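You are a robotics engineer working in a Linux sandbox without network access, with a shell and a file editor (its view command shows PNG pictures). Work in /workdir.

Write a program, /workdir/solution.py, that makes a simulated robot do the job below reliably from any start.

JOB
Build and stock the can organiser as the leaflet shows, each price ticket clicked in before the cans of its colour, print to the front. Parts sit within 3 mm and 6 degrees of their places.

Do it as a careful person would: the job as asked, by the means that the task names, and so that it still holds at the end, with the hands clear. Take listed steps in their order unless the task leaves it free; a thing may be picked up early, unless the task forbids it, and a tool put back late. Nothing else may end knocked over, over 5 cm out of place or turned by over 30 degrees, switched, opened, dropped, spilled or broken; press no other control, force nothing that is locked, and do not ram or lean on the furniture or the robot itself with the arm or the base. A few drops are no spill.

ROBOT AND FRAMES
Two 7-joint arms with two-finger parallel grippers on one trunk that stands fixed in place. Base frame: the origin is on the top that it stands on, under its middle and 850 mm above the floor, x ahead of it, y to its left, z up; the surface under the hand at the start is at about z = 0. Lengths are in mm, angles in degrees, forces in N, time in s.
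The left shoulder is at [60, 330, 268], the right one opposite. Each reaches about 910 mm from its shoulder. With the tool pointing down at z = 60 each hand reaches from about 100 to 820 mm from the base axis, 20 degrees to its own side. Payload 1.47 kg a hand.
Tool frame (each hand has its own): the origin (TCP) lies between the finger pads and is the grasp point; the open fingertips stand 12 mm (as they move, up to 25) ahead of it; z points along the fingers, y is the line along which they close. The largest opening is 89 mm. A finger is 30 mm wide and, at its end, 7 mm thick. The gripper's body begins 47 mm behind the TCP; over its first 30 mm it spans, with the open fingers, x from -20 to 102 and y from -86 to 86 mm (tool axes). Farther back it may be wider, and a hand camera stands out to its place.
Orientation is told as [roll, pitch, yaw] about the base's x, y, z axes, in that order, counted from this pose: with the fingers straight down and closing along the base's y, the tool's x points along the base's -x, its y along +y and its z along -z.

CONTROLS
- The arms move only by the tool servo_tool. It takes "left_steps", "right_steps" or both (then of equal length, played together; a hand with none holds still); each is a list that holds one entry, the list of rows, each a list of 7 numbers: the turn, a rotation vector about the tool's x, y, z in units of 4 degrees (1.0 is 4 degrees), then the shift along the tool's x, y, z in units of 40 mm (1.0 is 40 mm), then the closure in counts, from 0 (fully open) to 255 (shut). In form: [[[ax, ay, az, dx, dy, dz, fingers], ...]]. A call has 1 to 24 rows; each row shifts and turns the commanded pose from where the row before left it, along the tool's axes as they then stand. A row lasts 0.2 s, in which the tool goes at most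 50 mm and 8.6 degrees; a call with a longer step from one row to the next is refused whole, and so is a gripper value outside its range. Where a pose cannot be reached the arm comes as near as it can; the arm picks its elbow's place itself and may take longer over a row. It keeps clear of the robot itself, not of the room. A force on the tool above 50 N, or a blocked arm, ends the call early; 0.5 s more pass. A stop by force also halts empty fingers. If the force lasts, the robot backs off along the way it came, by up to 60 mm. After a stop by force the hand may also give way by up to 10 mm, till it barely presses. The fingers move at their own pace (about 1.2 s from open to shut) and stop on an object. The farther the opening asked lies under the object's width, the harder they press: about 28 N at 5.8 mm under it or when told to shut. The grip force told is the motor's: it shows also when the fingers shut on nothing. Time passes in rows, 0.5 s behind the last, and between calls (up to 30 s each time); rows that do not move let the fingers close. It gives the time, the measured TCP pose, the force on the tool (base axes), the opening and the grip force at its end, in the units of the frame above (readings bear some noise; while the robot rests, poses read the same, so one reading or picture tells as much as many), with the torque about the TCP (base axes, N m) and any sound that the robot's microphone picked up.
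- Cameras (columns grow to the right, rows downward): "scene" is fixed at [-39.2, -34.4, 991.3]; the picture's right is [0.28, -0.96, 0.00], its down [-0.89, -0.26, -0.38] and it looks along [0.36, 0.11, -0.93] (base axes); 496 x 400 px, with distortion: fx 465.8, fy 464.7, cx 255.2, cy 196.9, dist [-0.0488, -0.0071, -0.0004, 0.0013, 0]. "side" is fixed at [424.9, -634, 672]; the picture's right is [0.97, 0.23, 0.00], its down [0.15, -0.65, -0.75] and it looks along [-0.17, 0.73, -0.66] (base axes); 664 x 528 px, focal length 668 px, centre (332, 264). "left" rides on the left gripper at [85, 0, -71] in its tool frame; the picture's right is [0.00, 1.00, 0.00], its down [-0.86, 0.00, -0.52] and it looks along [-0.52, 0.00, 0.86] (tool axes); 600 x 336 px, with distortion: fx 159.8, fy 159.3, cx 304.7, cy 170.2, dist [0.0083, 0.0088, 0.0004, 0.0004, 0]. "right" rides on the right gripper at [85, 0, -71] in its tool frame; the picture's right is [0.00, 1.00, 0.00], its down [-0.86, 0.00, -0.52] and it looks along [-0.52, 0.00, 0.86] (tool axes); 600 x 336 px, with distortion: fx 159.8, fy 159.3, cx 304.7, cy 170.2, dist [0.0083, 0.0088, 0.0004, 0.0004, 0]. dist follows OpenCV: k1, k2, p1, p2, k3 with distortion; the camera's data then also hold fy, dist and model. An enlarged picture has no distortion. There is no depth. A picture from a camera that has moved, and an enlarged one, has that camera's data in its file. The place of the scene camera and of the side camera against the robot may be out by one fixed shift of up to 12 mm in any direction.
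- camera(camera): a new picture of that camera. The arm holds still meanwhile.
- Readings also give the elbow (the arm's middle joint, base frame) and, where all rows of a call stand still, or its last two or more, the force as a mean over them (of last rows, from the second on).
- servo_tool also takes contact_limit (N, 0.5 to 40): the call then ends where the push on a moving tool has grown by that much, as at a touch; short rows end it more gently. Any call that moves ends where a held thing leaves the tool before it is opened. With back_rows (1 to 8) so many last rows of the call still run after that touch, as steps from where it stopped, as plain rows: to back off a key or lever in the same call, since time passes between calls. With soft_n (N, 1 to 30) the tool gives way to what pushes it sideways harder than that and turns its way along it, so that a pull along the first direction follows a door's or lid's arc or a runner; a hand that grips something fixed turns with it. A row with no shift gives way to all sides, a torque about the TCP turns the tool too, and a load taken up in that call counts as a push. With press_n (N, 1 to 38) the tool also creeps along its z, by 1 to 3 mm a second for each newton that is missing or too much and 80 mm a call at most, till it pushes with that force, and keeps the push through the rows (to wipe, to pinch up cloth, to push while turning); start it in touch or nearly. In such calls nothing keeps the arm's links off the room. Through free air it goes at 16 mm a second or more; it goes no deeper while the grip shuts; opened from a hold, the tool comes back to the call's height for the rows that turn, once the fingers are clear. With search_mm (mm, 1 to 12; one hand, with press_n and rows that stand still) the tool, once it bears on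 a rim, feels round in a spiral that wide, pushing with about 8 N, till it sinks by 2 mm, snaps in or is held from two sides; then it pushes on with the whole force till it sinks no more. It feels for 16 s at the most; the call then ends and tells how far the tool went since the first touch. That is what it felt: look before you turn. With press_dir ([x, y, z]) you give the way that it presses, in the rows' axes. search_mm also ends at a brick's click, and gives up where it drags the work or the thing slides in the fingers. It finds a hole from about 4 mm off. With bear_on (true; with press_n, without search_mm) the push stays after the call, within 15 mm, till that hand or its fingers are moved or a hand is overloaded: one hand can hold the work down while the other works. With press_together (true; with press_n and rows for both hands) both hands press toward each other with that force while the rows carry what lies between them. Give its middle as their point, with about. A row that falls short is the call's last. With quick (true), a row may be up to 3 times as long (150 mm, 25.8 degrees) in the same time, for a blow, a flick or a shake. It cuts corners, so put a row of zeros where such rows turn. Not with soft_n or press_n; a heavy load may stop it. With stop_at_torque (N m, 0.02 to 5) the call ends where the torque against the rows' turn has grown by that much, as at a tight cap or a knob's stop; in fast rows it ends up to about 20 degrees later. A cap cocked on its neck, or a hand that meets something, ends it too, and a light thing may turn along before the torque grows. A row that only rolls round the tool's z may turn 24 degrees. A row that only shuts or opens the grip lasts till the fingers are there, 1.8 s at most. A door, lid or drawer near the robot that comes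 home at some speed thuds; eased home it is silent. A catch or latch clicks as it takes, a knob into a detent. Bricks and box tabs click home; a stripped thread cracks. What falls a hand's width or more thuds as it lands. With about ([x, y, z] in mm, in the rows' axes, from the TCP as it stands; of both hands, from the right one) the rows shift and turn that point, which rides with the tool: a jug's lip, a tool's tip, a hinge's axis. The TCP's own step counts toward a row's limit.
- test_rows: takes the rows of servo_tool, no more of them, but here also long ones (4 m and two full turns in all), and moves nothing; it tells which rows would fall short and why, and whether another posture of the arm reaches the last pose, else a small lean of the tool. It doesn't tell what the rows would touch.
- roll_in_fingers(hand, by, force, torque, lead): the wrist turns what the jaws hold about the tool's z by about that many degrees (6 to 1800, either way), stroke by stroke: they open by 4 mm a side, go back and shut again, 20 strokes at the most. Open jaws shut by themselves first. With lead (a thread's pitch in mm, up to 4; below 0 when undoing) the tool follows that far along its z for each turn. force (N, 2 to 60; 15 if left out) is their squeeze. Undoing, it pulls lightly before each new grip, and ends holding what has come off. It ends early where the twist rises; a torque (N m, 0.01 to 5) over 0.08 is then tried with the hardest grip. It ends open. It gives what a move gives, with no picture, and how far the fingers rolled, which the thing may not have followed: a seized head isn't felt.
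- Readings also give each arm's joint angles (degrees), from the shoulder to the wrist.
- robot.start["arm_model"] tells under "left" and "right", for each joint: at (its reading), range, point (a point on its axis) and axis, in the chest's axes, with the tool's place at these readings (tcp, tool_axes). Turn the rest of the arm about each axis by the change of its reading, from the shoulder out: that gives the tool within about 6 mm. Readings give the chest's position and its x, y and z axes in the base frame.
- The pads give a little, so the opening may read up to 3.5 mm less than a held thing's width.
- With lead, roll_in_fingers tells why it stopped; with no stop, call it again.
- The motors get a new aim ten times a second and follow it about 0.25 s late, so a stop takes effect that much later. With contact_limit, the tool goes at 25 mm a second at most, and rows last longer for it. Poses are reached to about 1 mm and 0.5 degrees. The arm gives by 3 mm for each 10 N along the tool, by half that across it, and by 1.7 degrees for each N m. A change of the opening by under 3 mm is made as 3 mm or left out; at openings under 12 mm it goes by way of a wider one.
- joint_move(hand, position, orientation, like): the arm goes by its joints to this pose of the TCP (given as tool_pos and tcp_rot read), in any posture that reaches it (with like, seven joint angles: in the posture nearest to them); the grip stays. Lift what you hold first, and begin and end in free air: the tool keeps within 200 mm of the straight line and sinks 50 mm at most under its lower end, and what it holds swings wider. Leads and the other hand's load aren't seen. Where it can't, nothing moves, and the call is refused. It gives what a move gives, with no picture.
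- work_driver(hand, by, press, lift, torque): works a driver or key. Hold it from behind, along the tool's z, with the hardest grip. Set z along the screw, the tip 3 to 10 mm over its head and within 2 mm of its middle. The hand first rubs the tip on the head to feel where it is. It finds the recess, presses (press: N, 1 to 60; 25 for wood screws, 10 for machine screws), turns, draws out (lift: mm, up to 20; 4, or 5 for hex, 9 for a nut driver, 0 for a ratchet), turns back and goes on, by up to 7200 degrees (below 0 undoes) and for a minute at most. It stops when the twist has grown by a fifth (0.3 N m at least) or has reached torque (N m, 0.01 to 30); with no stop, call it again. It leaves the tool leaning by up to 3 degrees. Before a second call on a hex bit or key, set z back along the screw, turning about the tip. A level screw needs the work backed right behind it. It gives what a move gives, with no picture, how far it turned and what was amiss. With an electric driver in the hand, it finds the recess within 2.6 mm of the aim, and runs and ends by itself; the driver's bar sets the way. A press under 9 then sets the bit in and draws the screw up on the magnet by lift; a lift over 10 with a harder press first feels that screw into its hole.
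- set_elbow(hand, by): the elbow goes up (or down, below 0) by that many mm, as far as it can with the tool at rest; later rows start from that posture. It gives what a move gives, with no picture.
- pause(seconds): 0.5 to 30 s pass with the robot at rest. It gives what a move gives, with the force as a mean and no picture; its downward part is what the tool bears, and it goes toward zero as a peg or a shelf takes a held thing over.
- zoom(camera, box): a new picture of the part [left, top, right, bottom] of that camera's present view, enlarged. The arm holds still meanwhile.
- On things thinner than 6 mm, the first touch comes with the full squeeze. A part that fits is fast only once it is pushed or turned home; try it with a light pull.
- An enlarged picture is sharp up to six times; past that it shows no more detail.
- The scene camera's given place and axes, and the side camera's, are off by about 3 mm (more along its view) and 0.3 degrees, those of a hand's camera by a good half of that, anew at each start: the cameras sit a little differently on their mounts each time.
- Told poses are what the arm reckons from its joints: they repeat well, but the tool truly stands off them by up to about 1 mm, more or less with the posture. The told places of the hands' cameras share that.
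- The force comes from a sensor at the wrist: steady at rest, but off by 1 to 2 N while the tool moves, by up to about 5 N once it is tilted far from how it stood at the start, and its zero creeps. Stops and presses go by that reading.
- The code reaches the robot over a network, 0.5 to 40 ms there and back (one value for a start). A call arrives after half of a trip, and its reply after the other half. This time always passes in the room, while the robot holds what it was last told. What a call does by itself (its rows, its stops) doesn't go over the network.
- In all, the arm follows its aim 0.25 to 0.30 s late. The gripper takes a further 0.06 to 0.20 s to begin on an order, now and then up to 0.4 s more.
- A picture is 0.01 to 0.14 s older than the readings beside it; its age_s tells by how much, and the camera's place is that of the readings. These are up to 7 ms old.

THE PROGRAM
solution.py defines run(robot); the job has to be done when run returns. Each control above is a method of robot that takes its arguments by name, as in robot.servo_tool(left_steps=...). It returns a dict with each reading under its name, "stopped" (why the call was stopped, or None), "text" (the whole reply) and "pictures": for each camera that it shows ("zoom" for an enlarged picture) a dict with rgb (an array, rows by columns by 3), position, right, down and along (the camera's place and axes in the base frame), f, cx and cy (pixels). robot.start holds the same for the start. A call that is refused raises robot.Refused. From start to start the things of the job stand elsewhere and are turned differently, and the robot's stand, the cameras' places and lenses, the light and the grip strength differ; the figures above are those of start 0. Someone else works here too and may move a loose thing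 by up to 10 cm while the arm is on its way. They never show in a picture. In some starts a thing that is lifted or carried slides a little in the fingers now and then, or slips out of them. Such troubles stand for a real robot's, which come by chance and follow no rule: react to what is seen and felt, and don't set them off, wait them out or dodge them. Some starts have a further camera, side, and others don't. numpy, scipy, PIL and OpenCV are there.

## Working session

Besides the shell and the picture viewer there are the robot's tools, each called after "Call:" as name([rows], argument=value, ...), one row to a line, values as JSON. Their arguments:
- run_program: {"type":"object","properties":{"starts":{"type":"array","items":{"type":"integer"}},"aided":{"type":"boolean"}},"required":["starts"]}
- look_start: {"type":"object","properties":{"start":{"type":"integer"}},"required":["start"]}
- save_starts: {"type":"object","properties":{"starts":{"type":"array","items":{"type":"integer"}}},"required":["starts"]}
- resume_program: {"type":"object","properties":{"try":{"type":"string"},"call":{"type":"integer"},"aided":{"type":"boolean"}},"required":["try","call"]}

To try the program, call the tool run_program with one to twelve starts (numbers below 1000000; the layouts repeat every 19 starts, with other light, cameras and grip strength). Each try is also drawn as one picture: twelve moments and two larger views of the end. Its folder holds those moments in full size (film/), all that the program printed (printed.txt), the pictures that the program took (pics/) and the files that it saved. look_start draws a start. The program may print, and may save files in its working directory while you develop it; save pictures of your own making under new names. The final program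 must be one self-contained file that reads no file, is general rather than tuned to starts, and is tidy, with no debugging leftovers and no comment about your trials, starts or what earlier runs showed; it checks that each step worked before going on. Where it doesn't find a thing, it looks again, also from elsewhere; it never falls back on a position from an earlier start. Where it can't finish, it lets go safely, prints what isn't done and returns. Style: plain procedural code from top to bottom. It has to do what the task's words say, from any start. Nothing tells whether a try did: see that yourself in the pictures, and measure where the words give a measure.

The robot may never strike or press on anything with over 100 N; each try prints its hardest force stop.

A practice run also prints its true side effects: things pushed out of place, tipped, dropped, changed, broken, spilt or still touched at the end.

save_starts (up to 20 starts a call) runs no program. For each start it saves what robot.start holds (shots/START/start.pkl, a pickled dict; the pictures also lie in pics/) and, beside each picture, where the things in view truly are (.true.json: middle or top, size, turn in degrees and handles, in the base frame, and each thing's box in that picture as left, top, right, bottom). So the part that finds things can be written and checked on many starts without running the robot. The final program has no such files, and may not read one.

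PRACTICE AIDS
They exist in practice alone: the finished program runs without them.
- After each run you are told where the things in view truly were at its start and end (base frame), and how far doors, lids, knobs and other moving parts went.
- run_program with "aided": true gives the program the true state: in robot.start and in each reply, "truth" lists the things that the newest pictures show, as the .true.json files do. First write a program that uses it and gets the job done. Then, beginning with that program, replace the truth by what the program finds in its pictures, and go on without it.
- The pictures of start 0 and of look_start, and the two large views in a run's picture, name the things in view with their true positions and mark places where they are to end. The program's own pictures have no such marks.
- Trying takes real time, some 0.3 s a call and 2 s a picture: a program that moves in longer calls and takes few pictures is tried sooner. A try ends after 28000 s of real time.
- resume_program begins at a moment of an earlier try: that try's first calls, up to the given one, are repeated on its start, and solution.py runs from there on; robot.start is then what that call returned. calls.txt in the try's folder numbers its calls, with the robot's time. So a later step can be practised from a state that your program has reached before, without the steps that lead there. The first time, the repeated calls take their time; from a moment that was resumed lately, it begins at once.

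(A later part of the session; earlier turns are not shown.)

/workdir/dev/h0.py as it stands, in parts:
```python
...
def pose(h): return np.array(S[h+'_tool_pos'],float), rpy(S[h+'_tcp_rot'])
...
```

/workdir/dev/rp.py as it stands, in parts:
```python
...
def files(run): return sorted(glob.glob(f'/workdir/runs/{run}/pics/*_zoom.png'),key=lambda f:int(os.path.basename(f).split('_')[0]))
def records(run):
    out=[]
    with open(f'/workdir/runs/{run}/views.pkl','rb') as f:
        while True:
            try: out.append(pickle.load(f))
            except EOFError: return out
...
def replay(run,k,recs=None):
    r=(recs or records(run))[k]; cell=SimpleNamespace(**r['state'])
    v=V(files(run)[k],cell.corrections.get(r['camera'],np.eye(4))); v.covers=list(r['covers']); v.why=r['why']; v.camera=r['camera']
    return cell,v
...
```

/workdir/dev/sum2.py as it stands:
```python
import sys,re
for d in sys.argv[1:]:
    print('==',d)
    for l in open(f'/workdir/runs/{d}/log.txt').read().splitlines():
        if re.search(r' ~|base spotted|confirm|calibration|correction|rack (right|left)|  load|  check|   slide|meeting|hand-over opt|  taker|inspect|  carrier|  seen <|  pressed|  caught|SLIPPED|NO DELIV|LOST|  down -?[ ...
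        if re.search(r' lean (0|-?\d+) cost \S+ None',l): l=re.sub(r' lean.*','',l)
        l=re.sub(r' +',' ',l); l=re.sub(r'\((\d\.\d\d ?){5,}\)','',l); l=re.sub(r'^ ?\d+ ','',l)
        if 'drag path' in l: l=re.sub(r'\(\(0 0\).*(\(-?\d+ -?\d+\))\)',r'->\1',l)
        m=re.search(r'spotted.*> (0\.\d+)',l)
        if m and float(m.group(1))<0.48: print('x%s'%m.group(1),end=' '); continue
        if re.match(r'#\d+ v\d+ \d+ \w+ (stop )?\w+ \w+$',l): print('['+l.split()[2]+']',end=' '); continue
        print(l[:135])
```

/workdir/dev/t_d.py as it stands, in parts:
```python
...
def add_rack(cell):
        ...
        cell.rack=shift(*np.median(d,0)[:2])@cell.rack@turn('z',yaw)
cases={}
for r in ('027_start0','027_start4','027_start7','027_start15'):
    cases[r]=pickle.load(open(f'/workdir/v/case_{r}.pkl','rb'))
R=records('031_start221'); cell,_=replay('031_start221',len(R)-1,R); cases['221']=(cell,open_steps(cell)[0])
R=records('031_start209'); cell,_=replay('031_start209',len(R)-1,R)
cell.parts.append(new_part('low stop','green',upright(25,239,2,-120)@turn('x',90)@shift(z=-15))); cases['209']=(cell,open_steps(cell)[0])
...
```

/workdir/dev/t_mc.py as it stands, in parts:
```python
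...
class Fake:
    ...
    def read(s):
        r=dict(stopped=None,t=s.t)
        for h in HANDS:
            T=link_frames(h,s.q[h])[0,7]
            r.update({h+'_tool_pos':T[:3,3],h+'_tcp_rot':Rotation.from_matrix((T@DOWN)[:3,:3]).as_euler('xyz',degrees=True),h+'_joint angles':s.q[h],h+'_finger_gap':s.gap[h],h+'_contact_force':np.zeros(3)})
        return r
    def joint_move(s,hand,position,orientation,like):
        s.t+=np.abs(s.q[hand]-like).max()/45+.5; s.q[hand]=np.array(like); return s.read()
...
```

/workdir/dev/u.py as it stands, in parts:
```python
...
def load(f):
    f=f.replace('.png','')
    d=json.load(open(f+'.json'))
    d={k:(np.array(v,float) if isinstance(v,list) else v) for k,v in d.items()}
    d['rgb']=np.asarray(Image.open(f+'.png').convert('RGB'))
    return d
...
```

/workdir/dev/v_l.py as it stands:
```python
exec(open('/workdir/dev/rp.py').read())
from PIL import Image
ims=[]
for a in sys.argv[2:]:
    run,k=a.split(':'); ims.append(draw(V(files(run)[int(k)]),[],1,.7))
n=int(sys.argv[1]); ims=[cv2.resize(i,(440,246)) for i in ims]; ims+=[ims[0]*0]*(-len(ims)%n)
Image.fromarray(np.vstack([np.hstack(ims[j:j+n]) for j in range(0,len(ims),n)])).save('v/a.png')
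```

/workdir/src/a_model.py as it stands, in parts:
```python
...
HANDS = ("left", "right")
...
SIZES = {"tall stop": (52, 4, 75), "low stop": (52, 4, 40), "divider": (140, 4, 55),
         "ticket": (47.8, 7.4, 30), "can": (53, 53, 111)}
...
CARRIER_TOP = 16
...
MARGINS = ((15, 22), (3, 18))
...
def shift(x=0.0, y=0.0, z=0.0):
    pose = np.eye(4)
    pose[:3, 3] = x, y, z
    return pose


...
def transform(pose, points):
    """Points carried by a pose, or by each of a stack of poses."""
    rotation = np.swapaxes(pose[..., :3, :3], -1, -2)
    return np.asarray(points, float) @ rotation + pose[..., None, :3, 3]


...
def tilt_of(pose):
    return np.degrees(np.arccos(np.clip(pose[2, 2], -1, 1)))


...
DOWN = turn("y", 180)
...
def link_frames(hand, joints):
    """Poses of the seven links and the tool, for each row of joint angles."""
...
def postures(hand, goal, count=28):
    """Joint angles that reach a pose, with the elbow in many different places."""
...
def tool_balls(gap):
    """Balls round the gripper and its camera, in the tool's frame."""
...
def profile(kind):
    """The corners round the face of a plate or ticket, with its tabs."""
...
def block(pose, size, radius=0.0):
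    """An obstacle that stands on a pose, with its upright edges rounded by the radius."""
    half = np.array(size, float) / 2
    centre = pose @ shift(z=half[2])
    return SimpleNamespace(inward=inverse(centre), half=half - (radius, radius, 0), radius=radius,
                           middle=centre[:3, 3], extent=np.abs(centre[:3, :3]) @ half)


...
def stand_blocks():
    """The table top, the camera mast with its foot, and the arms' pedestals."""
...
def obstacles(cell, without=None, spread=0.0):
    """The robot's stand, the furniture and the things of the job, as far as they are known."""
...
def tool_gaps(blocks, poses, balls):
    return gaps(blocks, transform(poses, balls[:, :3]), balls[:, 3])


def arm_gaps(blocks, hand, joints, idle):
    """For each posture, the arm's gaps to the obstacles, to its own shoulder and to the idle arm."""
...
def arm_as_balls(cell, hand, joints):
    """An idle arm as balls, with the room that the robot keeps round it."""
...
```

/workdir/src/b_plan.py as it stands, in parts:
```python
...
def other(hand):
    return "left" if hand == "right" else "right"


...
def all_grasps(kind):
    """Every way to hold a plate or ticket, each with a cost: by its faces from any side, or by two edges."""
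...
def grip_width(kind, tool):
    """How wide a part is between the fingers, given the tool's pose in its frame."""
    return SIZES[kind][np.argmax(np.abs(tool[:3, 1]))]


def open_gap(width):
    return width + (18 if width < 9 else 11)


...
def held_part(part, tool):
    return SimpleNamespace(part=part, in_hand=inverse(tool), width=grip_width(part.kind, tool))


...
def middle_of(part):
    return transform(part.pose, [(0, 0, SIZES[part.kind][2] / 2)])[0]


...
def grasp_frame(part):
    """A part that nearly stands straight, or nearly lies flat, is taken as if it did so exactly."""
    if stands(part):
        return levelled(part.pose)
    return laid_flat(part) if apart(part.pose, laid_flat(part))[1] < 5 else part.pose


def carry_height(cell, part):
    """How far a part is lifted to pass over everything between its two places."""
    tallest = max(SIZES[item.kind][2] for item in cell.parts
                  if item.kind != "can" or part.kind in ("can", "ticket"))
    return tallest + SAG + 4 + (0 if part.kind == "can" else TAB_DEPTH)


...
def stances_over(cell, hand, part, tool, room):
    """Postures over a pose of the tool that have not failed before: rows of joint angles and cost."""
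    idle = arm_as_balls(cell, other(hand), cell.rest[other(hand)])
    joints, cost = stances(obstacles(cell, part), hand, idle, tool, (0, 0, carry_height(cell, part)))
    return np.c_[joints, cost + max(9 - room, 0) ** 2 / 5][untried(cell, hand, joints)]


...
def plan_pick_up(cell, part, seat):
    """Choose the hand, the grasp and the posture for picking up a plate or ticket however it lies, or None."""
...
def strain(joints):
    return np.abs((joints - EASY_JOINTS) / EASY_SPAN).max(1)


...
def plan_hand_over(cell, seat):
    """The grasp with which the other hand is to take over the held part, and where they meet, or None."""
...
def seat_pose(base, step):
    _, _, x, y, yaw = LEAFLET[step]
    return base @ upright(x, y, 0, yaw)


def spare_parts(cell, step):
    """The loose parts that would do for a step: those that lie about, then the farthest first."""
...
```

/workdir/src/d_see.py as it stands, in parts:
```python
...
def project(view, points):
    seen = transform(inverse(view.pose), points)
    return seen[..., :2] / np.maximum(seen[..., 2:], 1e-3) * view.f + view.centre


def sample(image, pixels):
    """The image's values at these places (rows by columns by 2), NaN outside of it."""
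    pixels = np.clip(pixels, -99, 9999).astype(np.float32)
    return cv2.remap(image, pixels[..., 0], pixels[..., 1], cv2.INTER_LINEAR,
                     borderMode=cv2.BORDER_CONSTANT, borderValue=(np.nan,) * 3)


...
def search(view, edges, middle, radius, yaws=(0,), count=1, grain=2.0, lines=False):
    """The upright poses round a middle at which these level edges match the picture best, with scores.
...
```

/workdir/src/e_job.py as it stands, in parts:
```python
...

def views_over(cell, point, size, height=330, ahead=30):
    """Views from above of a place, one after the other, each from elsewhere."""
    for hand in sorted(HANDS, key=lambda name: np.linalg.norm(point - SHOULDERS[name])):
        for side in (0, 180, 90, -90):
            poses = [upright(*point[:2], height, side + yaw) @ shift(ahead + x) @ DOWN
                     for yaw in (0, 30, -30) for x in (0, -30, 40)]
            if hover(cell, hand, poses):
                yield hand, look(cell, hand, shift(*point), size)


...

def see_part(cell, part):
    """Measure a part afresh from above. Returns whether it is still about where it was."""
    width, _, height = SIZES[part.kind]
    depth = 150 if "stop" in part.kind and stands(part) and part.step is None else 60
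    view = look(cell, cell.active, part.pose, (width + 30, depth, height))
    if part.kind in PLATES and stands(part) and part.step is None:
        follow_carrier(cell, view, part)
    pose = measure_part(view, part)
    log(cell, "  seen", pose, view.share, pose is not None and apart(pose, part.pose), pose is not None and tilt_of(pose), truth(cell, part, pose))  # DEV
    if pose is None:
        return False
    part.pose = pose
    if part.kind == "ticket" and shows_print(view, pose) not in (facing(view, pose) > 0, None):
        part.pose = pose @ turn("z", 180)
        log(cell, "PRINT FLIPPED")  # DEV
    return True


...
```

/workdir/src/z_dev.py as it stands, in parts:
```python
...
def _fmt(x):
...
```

```bash
cd /workdir && python3 dev/sum2.py 032_start12 032_start18 | grep -v 'drag path.*None' | sed -E 's/(x0\.[0-9]+ ){4,}/x.. /' | cut -c1-135 | head -75
```

```text
== 032_start12
[0] [1] [2] #108 v26 HEARD thud
#110 v26 FORCED DROP outer <245.5 584.4 30.0|-88.9>
x.. #355 v98 spotted tall stop red <373.6 -84.4 19.0|137.5> 0.51 tilt 10.5 true d(10.3 23.0 21.1) yaw 42 tilt 0 
#364 v99 slid (-19.7 -3.4 3.9) (12.2 -0.30 1.8)
#380 v102 slid (-9.1 -0.70 3.9) (9.9 2.8 0.70)
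#387 v104 TROUBLE 2 no hand can bring a red tall stop to its place
[3] [4] [5] #451 v113 FORCED DROP outer <208.8 577.2 30.0|-81.3>
#461 v116 spotted low stop green <234.2 590.3 3.6|176.0> 0.83 tilt 92.8 true d(-0.30 -0.20 -0.90) yaw 0 tilt 90 
#461 v116 5 low stop green left lean (fallen 15.0 1 52 9.5 2) cost 56.9 None
#472 v117 reached -1.3 (-4.4 -7.4 23.1)
#489 v117 HANDED OVER True
[6] [7] [8] [9] #585 v133 FORCED DROP base <275.3 193.1 113.0|126.6>
#597 v137 spotted divider white <332.2 252.6 18.5|98.2> 0.50 tilt 4.6 true d(3.1 -23.7 0.00) yaw 0 tilt 5 
[9] #613 v139 base <303.0 215.4 18.0|98.1> moved (0.64 0.01) 0.53
#617 v140 down 10.3 0 (0.40 -0.50 0.50) ()
#627 v140 down 10.4 5 (0.20 -0.10 0.30) ()
[16] #651 v143 base <302.4 215.2 18.0|98.1> moved (0.64 0.04) 0.39
#683 v152 TROUBLE 16 the base was not found
[17] #708 v154 base <303.8 216.1 18.0|98.1> moved (1.0 0.08) 0.54
[18] #733 v157 FORCED DROP base <202.6 237.1 113.0|-7.1>
x0.47 x0.43 x0.35 #788 v173 spotted ticket black <143.2 357.9 28.7|126.5> 0.75 tilt 152.9 
#788 v173 18 ticket black left lean (fallen 47.9 1 47.8 5.7 12) cost 47.0 None
#794 v174 FELL SHORT <152.0 365.5 172.1|36.2> <152.2 365.2 34.5|36.3>
#794 v174 reached None (0.30 -0.30 1.1)
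#794 v174 GRIP FAILED None <152.0 365.5 172.1|36.2> 58.8
#795 v174 18 ticket black left lean (fallen 47.9 1 47.8 5.1 12) cost 48.0 None
#800 v175 FELL SHORT <152.1 365.7 173.0|36.0> <152.1 365.1 34.1|36.2>
#800 v175 reached None (0.30 -0.20 1.0)
#800 v175 GRIP FAILED None <152.1 365.7 173.0|36.0> 58.8
#801 v175 18 ticket black left lean (fallen 47.9 1 47.8 4.9 12) cost 48.5 None
#807 v176 FELL SHORT <152.0 365.2 172.1|36.1> <152.2 365.0 33.9|36.1>
#807 v176 reached None (0.20 -0.20 1.0)
#807 v176 GRIP FAILED None <152.0 365.2 172.1|36.1> 58.8
#808 v176 18 ticket black left lean (fallen 47.9 1 47.8 10.8 10) cost 50.7 None
#813 v177 FELL SHORT <156.1 368.7 99.1|36.3> <156.3 368.2 36.7|36.2>
#813 v177 reached None (0.30 -0.30 0.80)
#813 v177 GRIP FAILED None <156.1 368.7 99.1|36.3> 58.8
#814 v177 18 ticket black left lean (fallen 47.9 1 47.8 10.4 10) cost 51.5 None
#819 v178 FELL SHORT <155.7 368.6 98.5|36.3> <156.4 368.3 36.5|36.2>
#819 v178 reached None (0.40 -0.20 0.80)
#819 v178 GRIP FAILED None <155.7 368.6 98.5|36.3> 58.8
#820 v178 18 ticket black left lean (fallen 48.0 1 47.8 10.5 10) cost 53.7 None
#826 v179 FELL SHORT <155.9 367.8 99.3|36.2> <156.2 368.1 36.5|36.2>
#826 v179 reached None (0.40 -0.40 0.60)
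#826 v179 GRIP FAILED None <155.9 367.8 99.3|36.2> 58.8
#827 v179 18 ticket black left lean (fallen 48.0 1 47.8 10.3 10) cost 54.0 None
#833 v180 FELL SHORT <156.2 368.5 98.4|35.9> <156.3 368.1 36.3|36.1>
#833 v180 reached None (0.40 -0.50 0.80)
#833 v180 GRIP FAILED None <156.2 368.5 98.4|35.9> 58.8
#834 v180 18 ticket black left lean (fallen 48.0 1 47.8 10.3 9) cost 56.3 None
#839 v181 FELL SHORT <157.2 369.1 97.1|-143.6> <157.3 369.1 36.1|-143.9>
#839 v181 reached None (0.50 -0.60 0.90)
#839 v181 GRIP FAILED None <157.2 369.1 97.1|-143.6> 58.8
#840 v181 18 ticket black left lean (fallen 47.9 1 47.8 5.4 11) cost 53.5 None
#840 v181 REFUSED left (58.4 -7.8 -85.9 147.0 2.1 105.8 -88.3) it found no way there; nothing moved
#840 v181 18 ticket black left lean (fallen 47.9 1 47.8 5.4 11) cost 55.5 None
#845 v182 FELL SHORT <153.0 365.3 171.5|-143.6> <152.9 365.5 33.1|-144.0>
#845 v182 reached None (0.50 -0.70 0.70)
#845 v182 GRIP FAILED None <153.0 365.3 171.5|-143.6> 58.8
#846 v182 18 ticket black left lean (fallen 27.8 1 47.8 3.2 11) cost 56.4 None
#852 v183 FELL SHORT <147.8 362.1 181.9|36.0> <147.7 361.8 43.5|36.1>
#852 v183 reached None (0.50 -0.40 0.60)
#852 v183 GRIP FAILED None <147.8 362.1 181.9|36.0> 58.8
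#857 v183 end 3682.1
== 032_start18
[0] [1] [2] #123 v32 FORCED DROP gap <372.6 184.2 32.0|-82.5>
#141 v36 spotted tall stop red <386.5 159.9 2.6|17.6> 0.85 tilt 90.7 true d(1.7 0.10 -0.20) yaw 0 tilt 90 
#141 v36 drag path ->(0 -180) (left 0.00)
#141 v36 2 tall stop red left lean drag cost 0.03 None
#147 v37 on the part -1.2 (0.80 -0.40 0.70)
#149 v37 dragged (12.6 -131.5 0.00) (1.3 1.7 5.1)
#165 v41 spotted tall stop red <400.4 32.4 2.7|18.0> 0.86 tilt 89.0 true d(0.50 -0.50 -1.2) yaw 0 tilt 90 
#165 v41 drag path ->(-36 -108) (right 20.0)
#165 v41 2 tall stop red right lean drag cost 9.2 None
```

```bash
cd /workdir && python3 dev/sum2.py 032_start18 | grep -v 'drag path.*None' | sed -E 's/(x0\.[0-9]+ ){4,}/x.. /' | cut -c1-135 | tail -n +10 | head -50; grep -n "drag path" runs/032_start18/log.txt | head -3 | cut -c1-250; export OMP_NUM_THREADS=1; python3 dev/v_l.py 3 032_start18:33 032_start18:35 032_start18:39 032_start12:134 032_start12:136 032_start12:171 032_start15:89 032_start15:90 032_start0:75
```

```text
#165 v41 2 tall stop red right lean drag cost 9.2 None
#170 v42 on the part 0.11 (0.00 0.30 0.10)
#172 v42 dragged (-35.2 -107.3 -2.2) (2.9 5.0 1.7)
#185 v46 spotted tall stop red <370.7 -27.1 2.9|39.5> 0.88 tilt 90.4 true d(0.60 0.10 -0.70) yaw 0 tilt 90 
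#185 v46 2 tall stop red left lean (fallen 0.00 1 52 2.5 8) cost 49.4 None
#194 v47 reached -3.1 (-0.20 -0.20 1.1)
#198 v47 TROUBLE 2 no hand can bring the tall stop to its place
[3] [4] #252 v55 5 low stop green right lean (fallen 0.00 0 52 13.3 4) cost 34.3 None
#270 v56 FORCED DROP stand <42.5 -115.3 14.0|175.4>
#283 v60 spotted low stop green <42.5 -103.5 3.1|177.0> 0.78 tilt 91.3 true d(0.70 0.60 -0.70) yaw 0 tilt 90 
#283 v60 5 low stop green right lean (fallen 0.00 1 52 9.2 10) cost 44.6 None
#290 v61 reached -2.5 (0.20 -0.30 0.90)
#305 v61 HANDED OVER True
[6] [7] [8] [9] #398 v77 FORCED DROP base <245.6 91.4 113.0|-90.0>
#411 v81 spotted divider white <191.4 23.7 15.5|77.0> 0.58 tilt 5.3 true d(6.7 21.0 3.1) yaw 0 tilt 6 
[9] #422 v83 base <231.4 45.7 18.0|-103.0> moved (0.65 0.01) 0.51
#426 v84 down 6.7 0 (0.30 0.20 0.40) ()
#432 v85 seen None 0.34 False False 
#434 v86 base <231.2 45.8 18.0|-103.0> moved (0.23 0.02) 0.44
#451 v92 spotted divider white <356.5 32.3 3.0|75.4> 0.81 tilt 91.0 true d(1.8 -0.60 -0.70) yaw 0 tilt 90 
#451 v92 OUT OF ITS PLACE
#451 v92 drag path ->(-252 -180) (left 0.00)
#451 v92 9 divider white left lean drag cost 8.2 None
#457 v93 on the part -1.3 (0.00 0.20 0.30)
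#459 v93 dragged (-12.1 -132.0 -0.30) (2.3 3.2 5.8)
#475 v97 spotted divider white <357.6 -24.0 3.2|75.4> 0.82 tilt 89.1 true d(0.60 0.70 -1.6) yaw 0 tilt 90 
#475 v97 drag path ->(-252 -108) (right 20.0)
#475 v97 9 divider white right lean drag cost 3.2 None
#481 v98 on the part -0.53 (0.20 0.40 0.50)
#483 v98 dragged (-56.1 -119.4 0.00) (6.3 4.6 6.9)
#496 v102 spotted divider white <338.4 -41.2 4.2|76.3> 0.73 tilt 92.3 true d(1.7 0.60 -1.3) yaw 0 tilt 90 
#496 v102 drag path ->(-180 -108) (right 40.0)
#496 v102 9 divider white right lean drag cost 10.7 None
#502 v103 on the part -0.16 (-0.40 0.00 0.40)
#504 v103 dragged (-72.9 -95.9 -1.8) (0.40 0.50 -0.10)
#518 v107 spotted divider white <337.5 -43.5 3.7|77.0> 0.67 tilt 91.4 true d(1.5 -0.50 -1.1) yaw 0 tilt 90 
#518 v107 TROUBLE 9 no hand can bring a white divider to its place
[16] #523 v108 seen None 0.00 False False 
#538 v113 spotted ticket blue <187.2 -156.8 15.8|-90.7> 0.79 tilt 0.67 
[16] #553 v114 FORCED DROP stand <50.3 95.9 14.0|158.1>
#571 v118 spotted ticket blue <62.4 114.9 5.4|137.8> 0.73 tilt 92.7 
#571 v118 16 ticket blue right lean (fallen 0.00 1 47.8 9.3 8) cost 40.9 None
#582 v119 reached -2.6 (0.10 -0.30 1.1)
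#596 v119 HANDED OVER True
#610 v119 HANDED OVER True
#616 v120 base <232.1 44.5 18.0|-102.8> moved (1.4 0.12) 0.60
#626 v122 17 ticket orange right lean (fallen 45.0 0 7.4 0.76 8) cost 69.2 None
#633 v123 GRIP FAILED 6.2 <186.2 -283.8 44.3|89.1> 24.8
#634 v123 17 ticket orange right lean (fallen 45.0 0 7.4 1.7 10) cost 65.1 None
#639 v124 GRIP FAILED 5.3 <185.6 -292.8 44.4|89.1> 25.2
59: 173 #141 v36   drag path ((0 0) (0 -12) (12 -24) (12 -36) (12 -48) (12 -60) (12 -72) (12 -84) (12 -96) (12 -108) (12 -120) (12 -132) (12 -144) (12 -156) (12 -168) (0 -180)) (left 0.00)
66: 225 #165 v41   drag path ((0 0) (0 -12) (0 -24) (0 -36) (0 -48) (0 -60) (0 -72) (-12 -84) (-24 -96) (-36 -108)) (right 20.0)
224: 741 #451 v92   drag path ((0 0) (0 -12) (0 -24) (0 -36) (0 -48) (0 -60) (0 -72) (0 -84) (0 -96) (0 -108) (0 -120) (-12 -132) (-24 -144) (-36 -156) (-48 -168) (-60 -180) (-72 -180) (-84 -180) (-96 -180) (-108 -180) (-120 -180) (-132 -180) (-144 -
```

View /workdir/v/a.png

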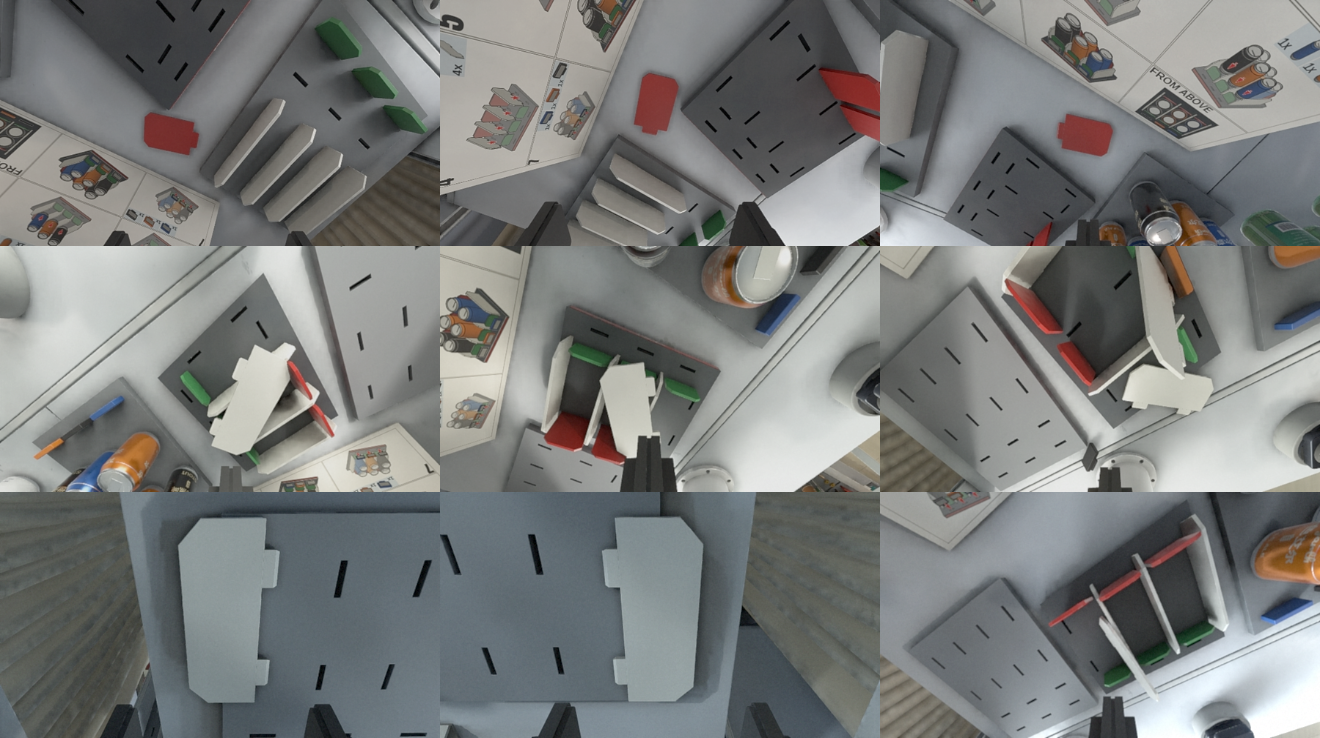

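```bash
cd /workdir && for n in 793 812; do grep -A12 "^#$n " runs/032_start12/replies.txt | cut -c1-420 | grep -v -E '^right|^chest|wrist_torque|finger_force' | sed -n 2,9p; done; grep -A3 "^#578 " runs/032_start0/replies.txt | cut -c1-400 | tail -3;  grep -E 'hand-over opt|meeting' runs/032_start18/log.txt | head -4 | cut -c1-200; grep -A8 "^#491 " runs/032_start15/replies.txt | cut -c1-330 | tail -8
```

```text
t: 1448.1
left_tool_pos: [152.2, 365.2, 173.0]
left_tcp_rot: [0.2, -48.0, -143.8]
left_contact_force: [0.3, -0.2, 1.0]
left_finger_gap: 58.8
left_joint angles: [-27.2, -26.7, -3.9, 156.3, 3.1, 98.1, 5.4]
left_elbow: [-16.9, 293.9, 552.9]
left hand out of reach, approached as far as the arm can: row 2 (row 2: the arm would meet the robot's body; short by 15.0 mm and 0.0 degrees)
t: 1470.6
left_tool_pos: [156.2, 368.8, 98.9]
left_tcp_rot: [0.3, -47.9, -143.7]
left_contact_force: [0.3, -0.3, 0.8]
left_finger_gap: 58.8
left_joint angles: [3.2, -16.8, -36.1, 160.6, -2.8, 80.9, 10.8]
left_elbow: [18.1, 362.9, 561.0]
left hand out of reach, approached as far as the arm can: row 5 (row 5: the arm would meet the robot's body; short by 20.0 mm and 0.0 degrees)
t: 943.0
left_tool_pos: [199.6, -279.6, 164.4]
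left_tcp_rot: [0.0, 7.2, -176.8]
 291 #198 v47   hand-over options 69 (7.6 7.6 8.5)
 291 #198 v47   no meeting 0.67
 291 #198 v47   no meeting 0.40
 291 #198 v47   no meeting 0.69
t: 745.2
left_tool_pos: [416.3, 619.0, 101.9]
left_tcp_rot: [0.1, 0.0, 178.8]
left_contact_force: [-0.3, 0.2, 0.2]
left_wrist_torque: [-0.05, -0.05, 0.0]
left_finger_gap: 66.3
left_finger_force: 0.0
left_joint angles: [-31.8, 8.5, -7.4, 129.2, 1.8, 42.4, -41.6]
```

```bash
cd /workdir && export OMP_NUM_THREADS=1 OPENBLAS_NUM_THREADS=1 && cat > dev/t_f.py <<'E'
exec(open('/workdir/dev/rp.py').read())
import re
# all postures at which the robot said that it would meet its body
seen=set()
for f in sorted(glob.glob('/workdir/runs/0[123]*/replies.txt')):
    for blk in re.split(r'\n(?=#\d+ )',open(f).read()):
        m=re.search(r'(left|right) hand out of reach.*?\(row \d+: (.*?);',blk)
        if not m: continue
        h=m.group(1); J={k:np.array(eval(re.search(k+r'_joint angles: (\[.*?\])',blk).group(1))) for k in HANDS}
        key=(f,h,tuple(np.round(J[h]/8)))
        if key in seen: continue
        seen.add(key)
        cell=SimpleNamespace(margins=(0,0)); idle=arm_as_balls(cell,other(h),J[other(h)])
        g=arm_gaps(stand_blocks(),h,J[h][None],idle)[0]; tg=tool_gaps(stand_blocks(),link_frames(h,J[h])[:,7],tool_balls(59))[0]
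        print(f.split('/')[3],h,m.group(2)[:34],J[h].round(0),'stand %.0f own %.0f idle %.0f tool %.0f'%(g[:-2].min(),g[-2],g[-1],tg[1:].min()))
E
python3 dev/t_f.py | cut -c1-170 | tail -32
```

```text
017_start37 left the arm would meet the other arm [ 91.  31. -14.  87.   1.  62.  76.] stand 50 own 243 idle 26 tool 53
026_start11 right the arm would meet the robot's bod [ -5. -21.  23. 181. -32. -82. -97.] stand 50 own 17 idle 321 tool 60
032_start0 left the arm would meet the other arm [82. 33. -4. 83. -6. 64. 85.] stand 50 own 248 idle 24 tool 60
032_start12 left the arm would meet the robot's bod [-27. -27.  -4. 156.   3.  98.   5.] stand 50 own 39 idle 421 tool 6
032_start12 left the arm would meet the robot's bod [-54. -35.  20. 148.   7. 113.  -6.] stand 50 own 13 idle 427 tool 57
032_start12 left the arm would meet the robot's bod [-15. -28. -16. 156.   0.  98.  10.] stand 50 own 39 idle 420 tool 6
032_start12 left the arm would meet the robot's bod [ 28. -54. -50. 148.  -8. 114.  44.] stand 50 own 28 idle 432 tool 57
032_start12 left the arm would meet the robot's bod [-42. -27.  11. 156.   6.  98.  -0.] stand 50 own 39 idle 428 tool 5
032_start12 left the arm would meet the robot's bod [ 26. -52. -48. 148.  -7. 113.  40.] stand 50 own 29 idle 430 tool 56
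032_start12 left the arm would meet the robot's bod [  3. -17. -36. 161.  -3.  81.  11.] stand 50 own 54 idle 425 tool 10
032_start12 left the arm would meet the robot's bod [  3. -17. -36. 161.  -3.  81.  11.] stand 50 own 55 idle 425 tool 11
032_start12 left the arm would meet the robot's bod [ 35. -36. -72. 160. -19.  85.  30.] stand 50 own 54 idle 436 tool 10
032_start12 left the arm would meet the robot's bod [-66. -17.  37. 160.  11.  82.  -5.] stand 50 own 54 idle 469 tool 10
032_start12 left the arm would meet the robot's bod [ 43. -58. -82. 158. -32.  95.  47.] stand 50 own 55 idle 444 tool 11
032_start12 left the arm would meet the robot's bod [  35.  -34.  -71.  160.  -18.   84. -151.] stand 50 own 26 idle 436 tool 12
032_start12 left the arm would meet the robot's bod [  37.  -60.  -65.  155.  -20.  105. -131.] stand 50 own 15 idle 438 tool 6
032_start12 left the arm would meet the robot's bod [  36.  -62.  -54.  147.   -9.  116. -128.] stand 50 own 29 idle 437 tool 60
032_start12 left the arm would meet the robot's bod [ 17. -70. -40. 164. -18. 103.  44.] stand 50 own 19 idle 426 tool 4
032_start12 left the arm would meet the robot's bod [ 20. -69. -33. 154. -11. 111.  46.] stand 50 own 18 idle 427 tool 58
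032_start4 left the arm would meet the robot's bod [  -5.  -65.  -44.  169.  -35.   92. -163.] stand 50 own 3 idle 453 tool 36
032_start4 left the arm would meet the robot's bod [   7.  -78.  -53.  167.  -42.  104. -152.] stand 50 own 1 idle 463 tool 34
032_start4 left the arm would meet the robot's bod [ -16.  -68.  -79.  175.  -58.   77. -116.] stand 50 own 14 idle 439 tool 7
```

```bash
cd /workdir && export OMP_NUM_THREADS=1 OPENBLAS_NUM_THREADS=1 && cat > dev/t_g.py <<'E'
exec(open('/workdir/dev/rp.py').read())
from PIL import Image
run='032_start15'; R=records(run); ims=[]
for k in (43,44,45,81,82,83):
    cell,v=replay(run,k,R)
    # rectified view of the plane y = rack + 193
    xs=np.arange(-220,330,1.3); zs=np.arange(300,-30,-1.3)
    Y=float(sys.argv[1])
    P=np.stack([*np.meshgrid(xs,zs),np.full((len(zs),len(xs)),Y)],-1)[...,[0,2,1]]+cell.rack[:3,3]*(1,1,0)
    px=project(v,P.reshape(-1,3)).reshape(len(zs),len(xs),2).astype('f4')
    im=cv2.remap((255*(v.rgb/255.)**.7).astype('u1'),px[...,0],px[...,1],cv2.INTER_LINEAR)
    for z in (0,100,200): im[int((300-z)/1.3),::6]=(255,0,255)
    for x in (-100,0,100,200): im[::6,int((x+220)/1.3)]=(0,255,255)
    ims.append(im); print(k,v.pose[:3,3],_fmt(cell.rack),cell.anchor)
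Image.fromarray(np.vstack([np.hstack(ims[:3]),np.hstack(ims[3:])])).save('v/a.png')
E
python3 dev/t_g.py 193
```

```text
43 [126.92 547.87 305.82] <349.0 513.4 16.0|1.9> [349.24 507.74   0.  ]
44 [375.91 547.26 306.12] <349.0 513.4 16.0|1.9> [349.24 507.74   0.  ]
45 [323.23 494.71 305.72] <349.0 513.4 16.0|1.9> [349.24 507.74   0.  ]
81 [302.71 537.78 306.72] <358.7 512.7 16.0|-0.7> [349.24 507.74   0.  ]
82 [551.71 537.36 306.42] <358.7 512.7 16.0|-0.7> [349.24 507.74   0.  ]
83 [498.82 484.33 305.93] <358.7 512.7 16.0|-0.7> [349.24 507.74   0.  ]
```

View /workdir/v/a.png

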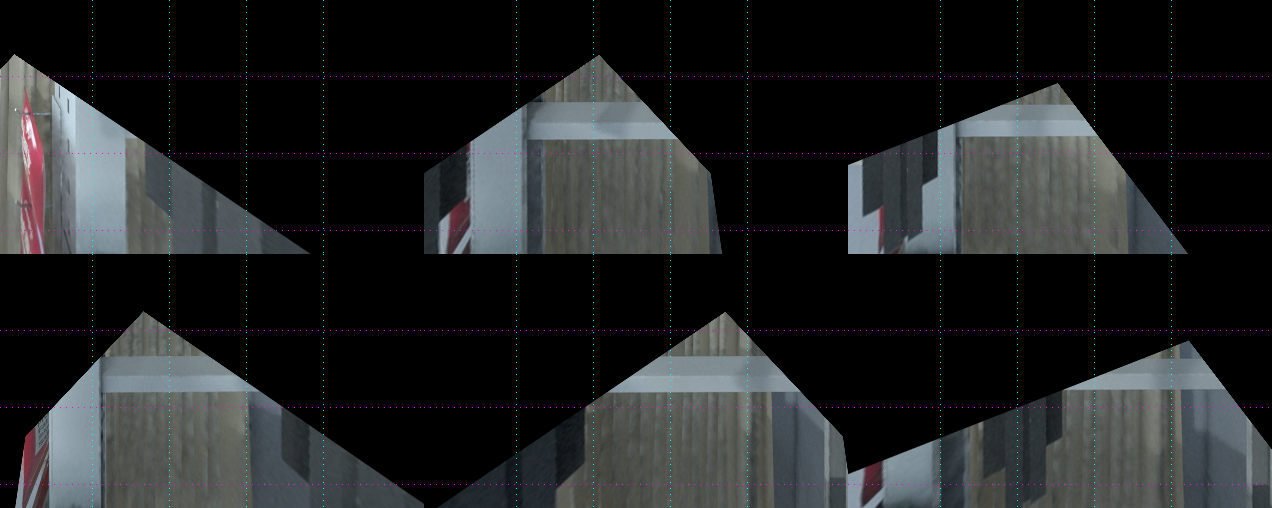

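```bash
cd /workdir && export OMP_NUM_THREADS=1 OPENBLAS_NUM_THREADS=1 && cat > dev/t_h.py <<'E'
exec(open('/workdir/dev/rp.py').read())
exec(open('/workdir/dev/t_d.py').read().split('cases={}')[0].split('\n',1)[1])
for run in ('032_start15','032_start4','032_start12','027_start4','027_start7','027_start15','031_start221','031_start209','032_start7','032_start0','032_start18'):
    R=records(run); rows=[]
    c0=[SimpleNamespace(**r['state']) for r in R if r['why']=='see_part'][1]; c0.rack=None; add_rack(c0); rk=c0.rack[:3,3]*(1,1,0)
    for k,r in enumerate(R):
        if r['why']!='views_over' or r['camera'] not in r['state']['corrections']: continue
        f=files(run)[k]; j=json.load(open(f.replace('.png','.json')))
        if not -170<j['position'][1]-rk[1]<120: continue
        cell,v=replay(run,k,R)
        xs=np.arange(-40,160,4.); zs=np.arange(85,185,.5)
        P=np.stack([*np.meshgrid(xs,zs),np.full((len(zs),len(xs)),183.)],-1)[...,[0,2,1]]+rk
        g=sample(v.image,project(v,P)); ok=np.isfinite(g).all((0,2))
        if ok.sum()<12: continue
        w=np.median((g[...,2]-g[...,0])[:,ok]/g.mean(2)[:,ok],1); d=w[4:]-w[:-4]
        if d.max()<.08: continue
        rows.append((v.pose[1,3]-rk[1],v.pose[2,3],zs[d.argmax()+2]))
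    rows=np.array(rows)
    if len(rows)<2 or np.ptp(rows[:,0])<30: print(run,len(rows)); continue
    def res(p): return rows[:,1]+(rows[:,2]-rows[:,1])*(p[0]-rows[:,0])/(183-rows[:,0])-p[1]
    s=least_squares(res,(183,125),loss='soft_l1',f_scale=.5)
    print(run,len(rows),'spread',np.ptp(rows[:,0]).round(),'face rel. rack %.1f z %.1f'%tuple(s.x),'rel. anchor %.1f'%(s.x[0]+rk[1]-c0.anchor[1]),'res',np.median(np.abs(s.fun)).round(2),'rack',rk[:2])
E
python3 dev/t_h.py
```

```text
032_start15 4 spread 81.0 face rel. rack 183.8 z 132.1 rel. anchor 187.2 res 0.2 rack [350.86 511.1 ]
032_start4 4 spread 85.0 face rel. rack 186.2 z 134.0 rel. anchor 192.1 res 0.07 rack [309.73 507.18]
032_start12 9 spread 62.0 face rel. rack 180.0 z 132.9 rel. anchor 179.7 res 0.13 rack [302.45 464.23]
027_start4 1
027_start7 1
027_start15 1
031_start221 1
031_start209 0
032_start7 0
032_start0 2
032_start18 0
```

```bash
cd /workdir && export OMP_NUM_THREADS=1 OPENBLAS_NUM_THREADS=1 && cat > dev/t_i.py <<'E'
exec(open('/workdir/dev/rp.py').read())
run='032_start18'; R=records(run)
def why(cell,part,seat):
    blocks, pose = obstacles(cell, part), grasp_frame(part)
    lowest = transform(pose, profile(part.kind))[:, 2].min() - abs(pose[2, 1]) * SIZES[part.kind][1] / 2
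    floor = block(shift(*pose[:2, 3], min(lowest, CARRIER_TOP) - 50), (400, 400, 50))
    rows=[]
    for tool,cost in all_grasps(part.kind):
        tilt,gap=tilt_of(pose@tool@DOWN),open_gap(grip_width(part.kind,tool))
        if tilt<62:
            g=tool_gaps(blocks+[floor],(pose@tool)[None],tool_balls(gap))[0]
            rows.append((g.min(),g.argmin(),len(g),tilt,gap,[len(stances_over(cell,h,part,pose@tool,5)) for h in HANDS]))
    for r in sorted(rows,key=lambda r:-r[0])[:6]: print('   ',_fmt(r))
cell,v=replay(run,37,R); part=spare_parts(cell,2)[0]; print(_fmt(part.pose),middle_of(part),cell.anchor,cell.margins,_fmt(cell.base))
cell.margins=MARGINS[1]; why(cell,part,seat_pose(cell.base,2))
cell,v=replay(run,47,R); part=spare_parts(cell,2)[0]; print(cell.margins,cell.active,cell.rest,cell.failed)
plan=plan_pick_up(cell,part,seat_pose(cell.base,2)); print(plan.hand,plan.lean,plan.grasp)
cell.held[plan.hand]=held_part(part,plan.grasp)
_st=stances
def stances(blocks,hand,idle,pose,offset):
    j,c=_st(blocks,hand,idle,pose,offset)
    if offset[2]!=carry_height(cell,part):
        p=postures(hand,pose); g=arm_gaps(blocks,hand,p,idle) if len(p) else np.zeros((1,3))
        b=g.min(1).argmax(); print('  st',hand,_fmt(pose),len(j),(strain(j)<1).sum() if len(j) else 0,'best room',g[b].min().round(),g[b].argmin(),g.shape[1])
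    return j,c
import io,contextlib
buf=io.StringIO()
with contextlib.redirect_stdout(buf): r=plan_hand_over(cell,seat_pose(cell.base,2))
print(r); print('\n'.join(buf.getvalue().splitlines()[:34]))
E
python3 dev/t_i.py | cut -c1-250
```

```text
<386.5 159.9 2.6|17.6> [397.82 124.17   2.15] [304.63 315.35   0.  ] (3, 18) <232.0 44.5 18.0|-102.8>
    (-4.1 14 38 15.0 63 (19 28))
    (-4.5 25 38 15.0 63 (19 28))
    (-5.1 24 38 35.0 63 (12 28))
    (-6.1 14 38 15.0 63 (17 28))
    (-7.0 14 38 15.0 63 (19 28))
    (-7.0 14 38 15.0 63 (19 28))
(15, 22) left {'left': array([  72.3,   -6.5,  -49.3,   85.5,    2.1,   94.6, -131.8]), 'right': array([  72.8,   -5.5,  -60. ,   85.6,    2.6,   94.5, -132.4])} {'left': [], 'right': []}
left ('fallen', np.float64(0.0), 1, 52, np.float64(2.5462596435678506), 8) [[ 0.   -1.    0.    0.  ]
 [ 0.    0.   -1.   20.68]
 [ 1.    0.    0.    2.  ]
 [ 0.    0.    0.    1.  ]]
None
  hand-over options 71 (7.6 7.6 8.5)
  st left <389.8 -61.8 403.9|-93.5> 27 17 best room 50.0 4 39
  st right <406.1 -129.6 390.8|-139.4> 0 0 best room 0.0 38 39
  st left <441.3 -26.1 380.8|-100.1> 19 12 best room 50.0 4 39
  st right <449.6 -95.8 370.5|-144.4> 0 0 best room 0.0 38 39
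  st left <349.1 -60.1 378.1|-87.0> 26 14 best room 50.0 4 39
  st right <370.9 -124.4 357.6|-143.1> 0 0 best room 0.0 38 39
  st left <377.3 -67.0 313.8|-88.3> 27 20 best room 50.0 4 39
  st right <394.9 -135.6 309.2|-140.3> 0 0 best room 0.0 38 39
  st left <351.4 -24.4 326.9|-94.7> 27 19 best room 50.0 4 39
  st right <357.5 -91.5 304.7|-154.2> 0 0 best room -2.0 12 39
  st left <360.1 13.4 378.9|-87.5> 27 11 best room 50.0 4 39
  st right <383.9 -52.7 369.2|-127.6> 0 0 best room 0.0 38 39
  st left <452.5 33.5 372.3|-116.2> 15 14 best room 50.0 4 39
  st right <440.7 -31.4 346.0|-176.7> 0 0 best room 0.0 38 39
  st left <345.7 43.8 332.3|-93.9> 16 15 best room 50.0 4 39
  st right <352.9 -22.4 308.1|-153.9> 0 0 best room 0.0 38 39
  st left <376.2 -72.2 294.5|-105.3> 26 21 best room 50.0 4 39
  st right <376.1 -142.6 286.2|-154.0> 0 0 best room 0.0 38 39
  st left <322.9 -85.5 364.5|-94.2> 27 14 best room 50.0 4 39
  st right <337.7 -154.4 355.8|-139.4> 0 0 best room 0.0 38 39
  st left <434.1 80.0 365.4|-114.9> 15 9 best room 50.0 4 39
  st right <421.7 12.8 346.6|-171.0> 0 0 best room 0.0 38 39
  st left <362.8 31.0 329.7|-103.0> 17 9 best room 50.0 4 39
  st right <366.2 -33.9 301.5|-165.1> 0 0 best room 0.0 38 39
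  st left <372.0 34.2 312.9|-93.0> 15 13 best room 50.0 4 39
  st right <381.3 -35.7 305.1|-148.5> 0 0 best room 0.0 38 39
  st left <415.1 84.1 348.0|-117.6> 16 13 best room 50.0 4 39
  st right <396.7 17.4 332.2|-174.1> 0 0 best room 0.0 38 39
  st left <300.3 53.2 303.6|-77.4> 16 8 best room 50.0 4 39
  st right <327.5 -12.2 299.5|-133.0> 0 0 best room 0.0 38 39
  no meeting 0.67
  st left <434.5 14.7 342.3|-60.3> 15 13 best room 50.0 4 39
  st right <456.0 -44.8 374.3|-3.5> 0 0 best room 0.0 38 39
```

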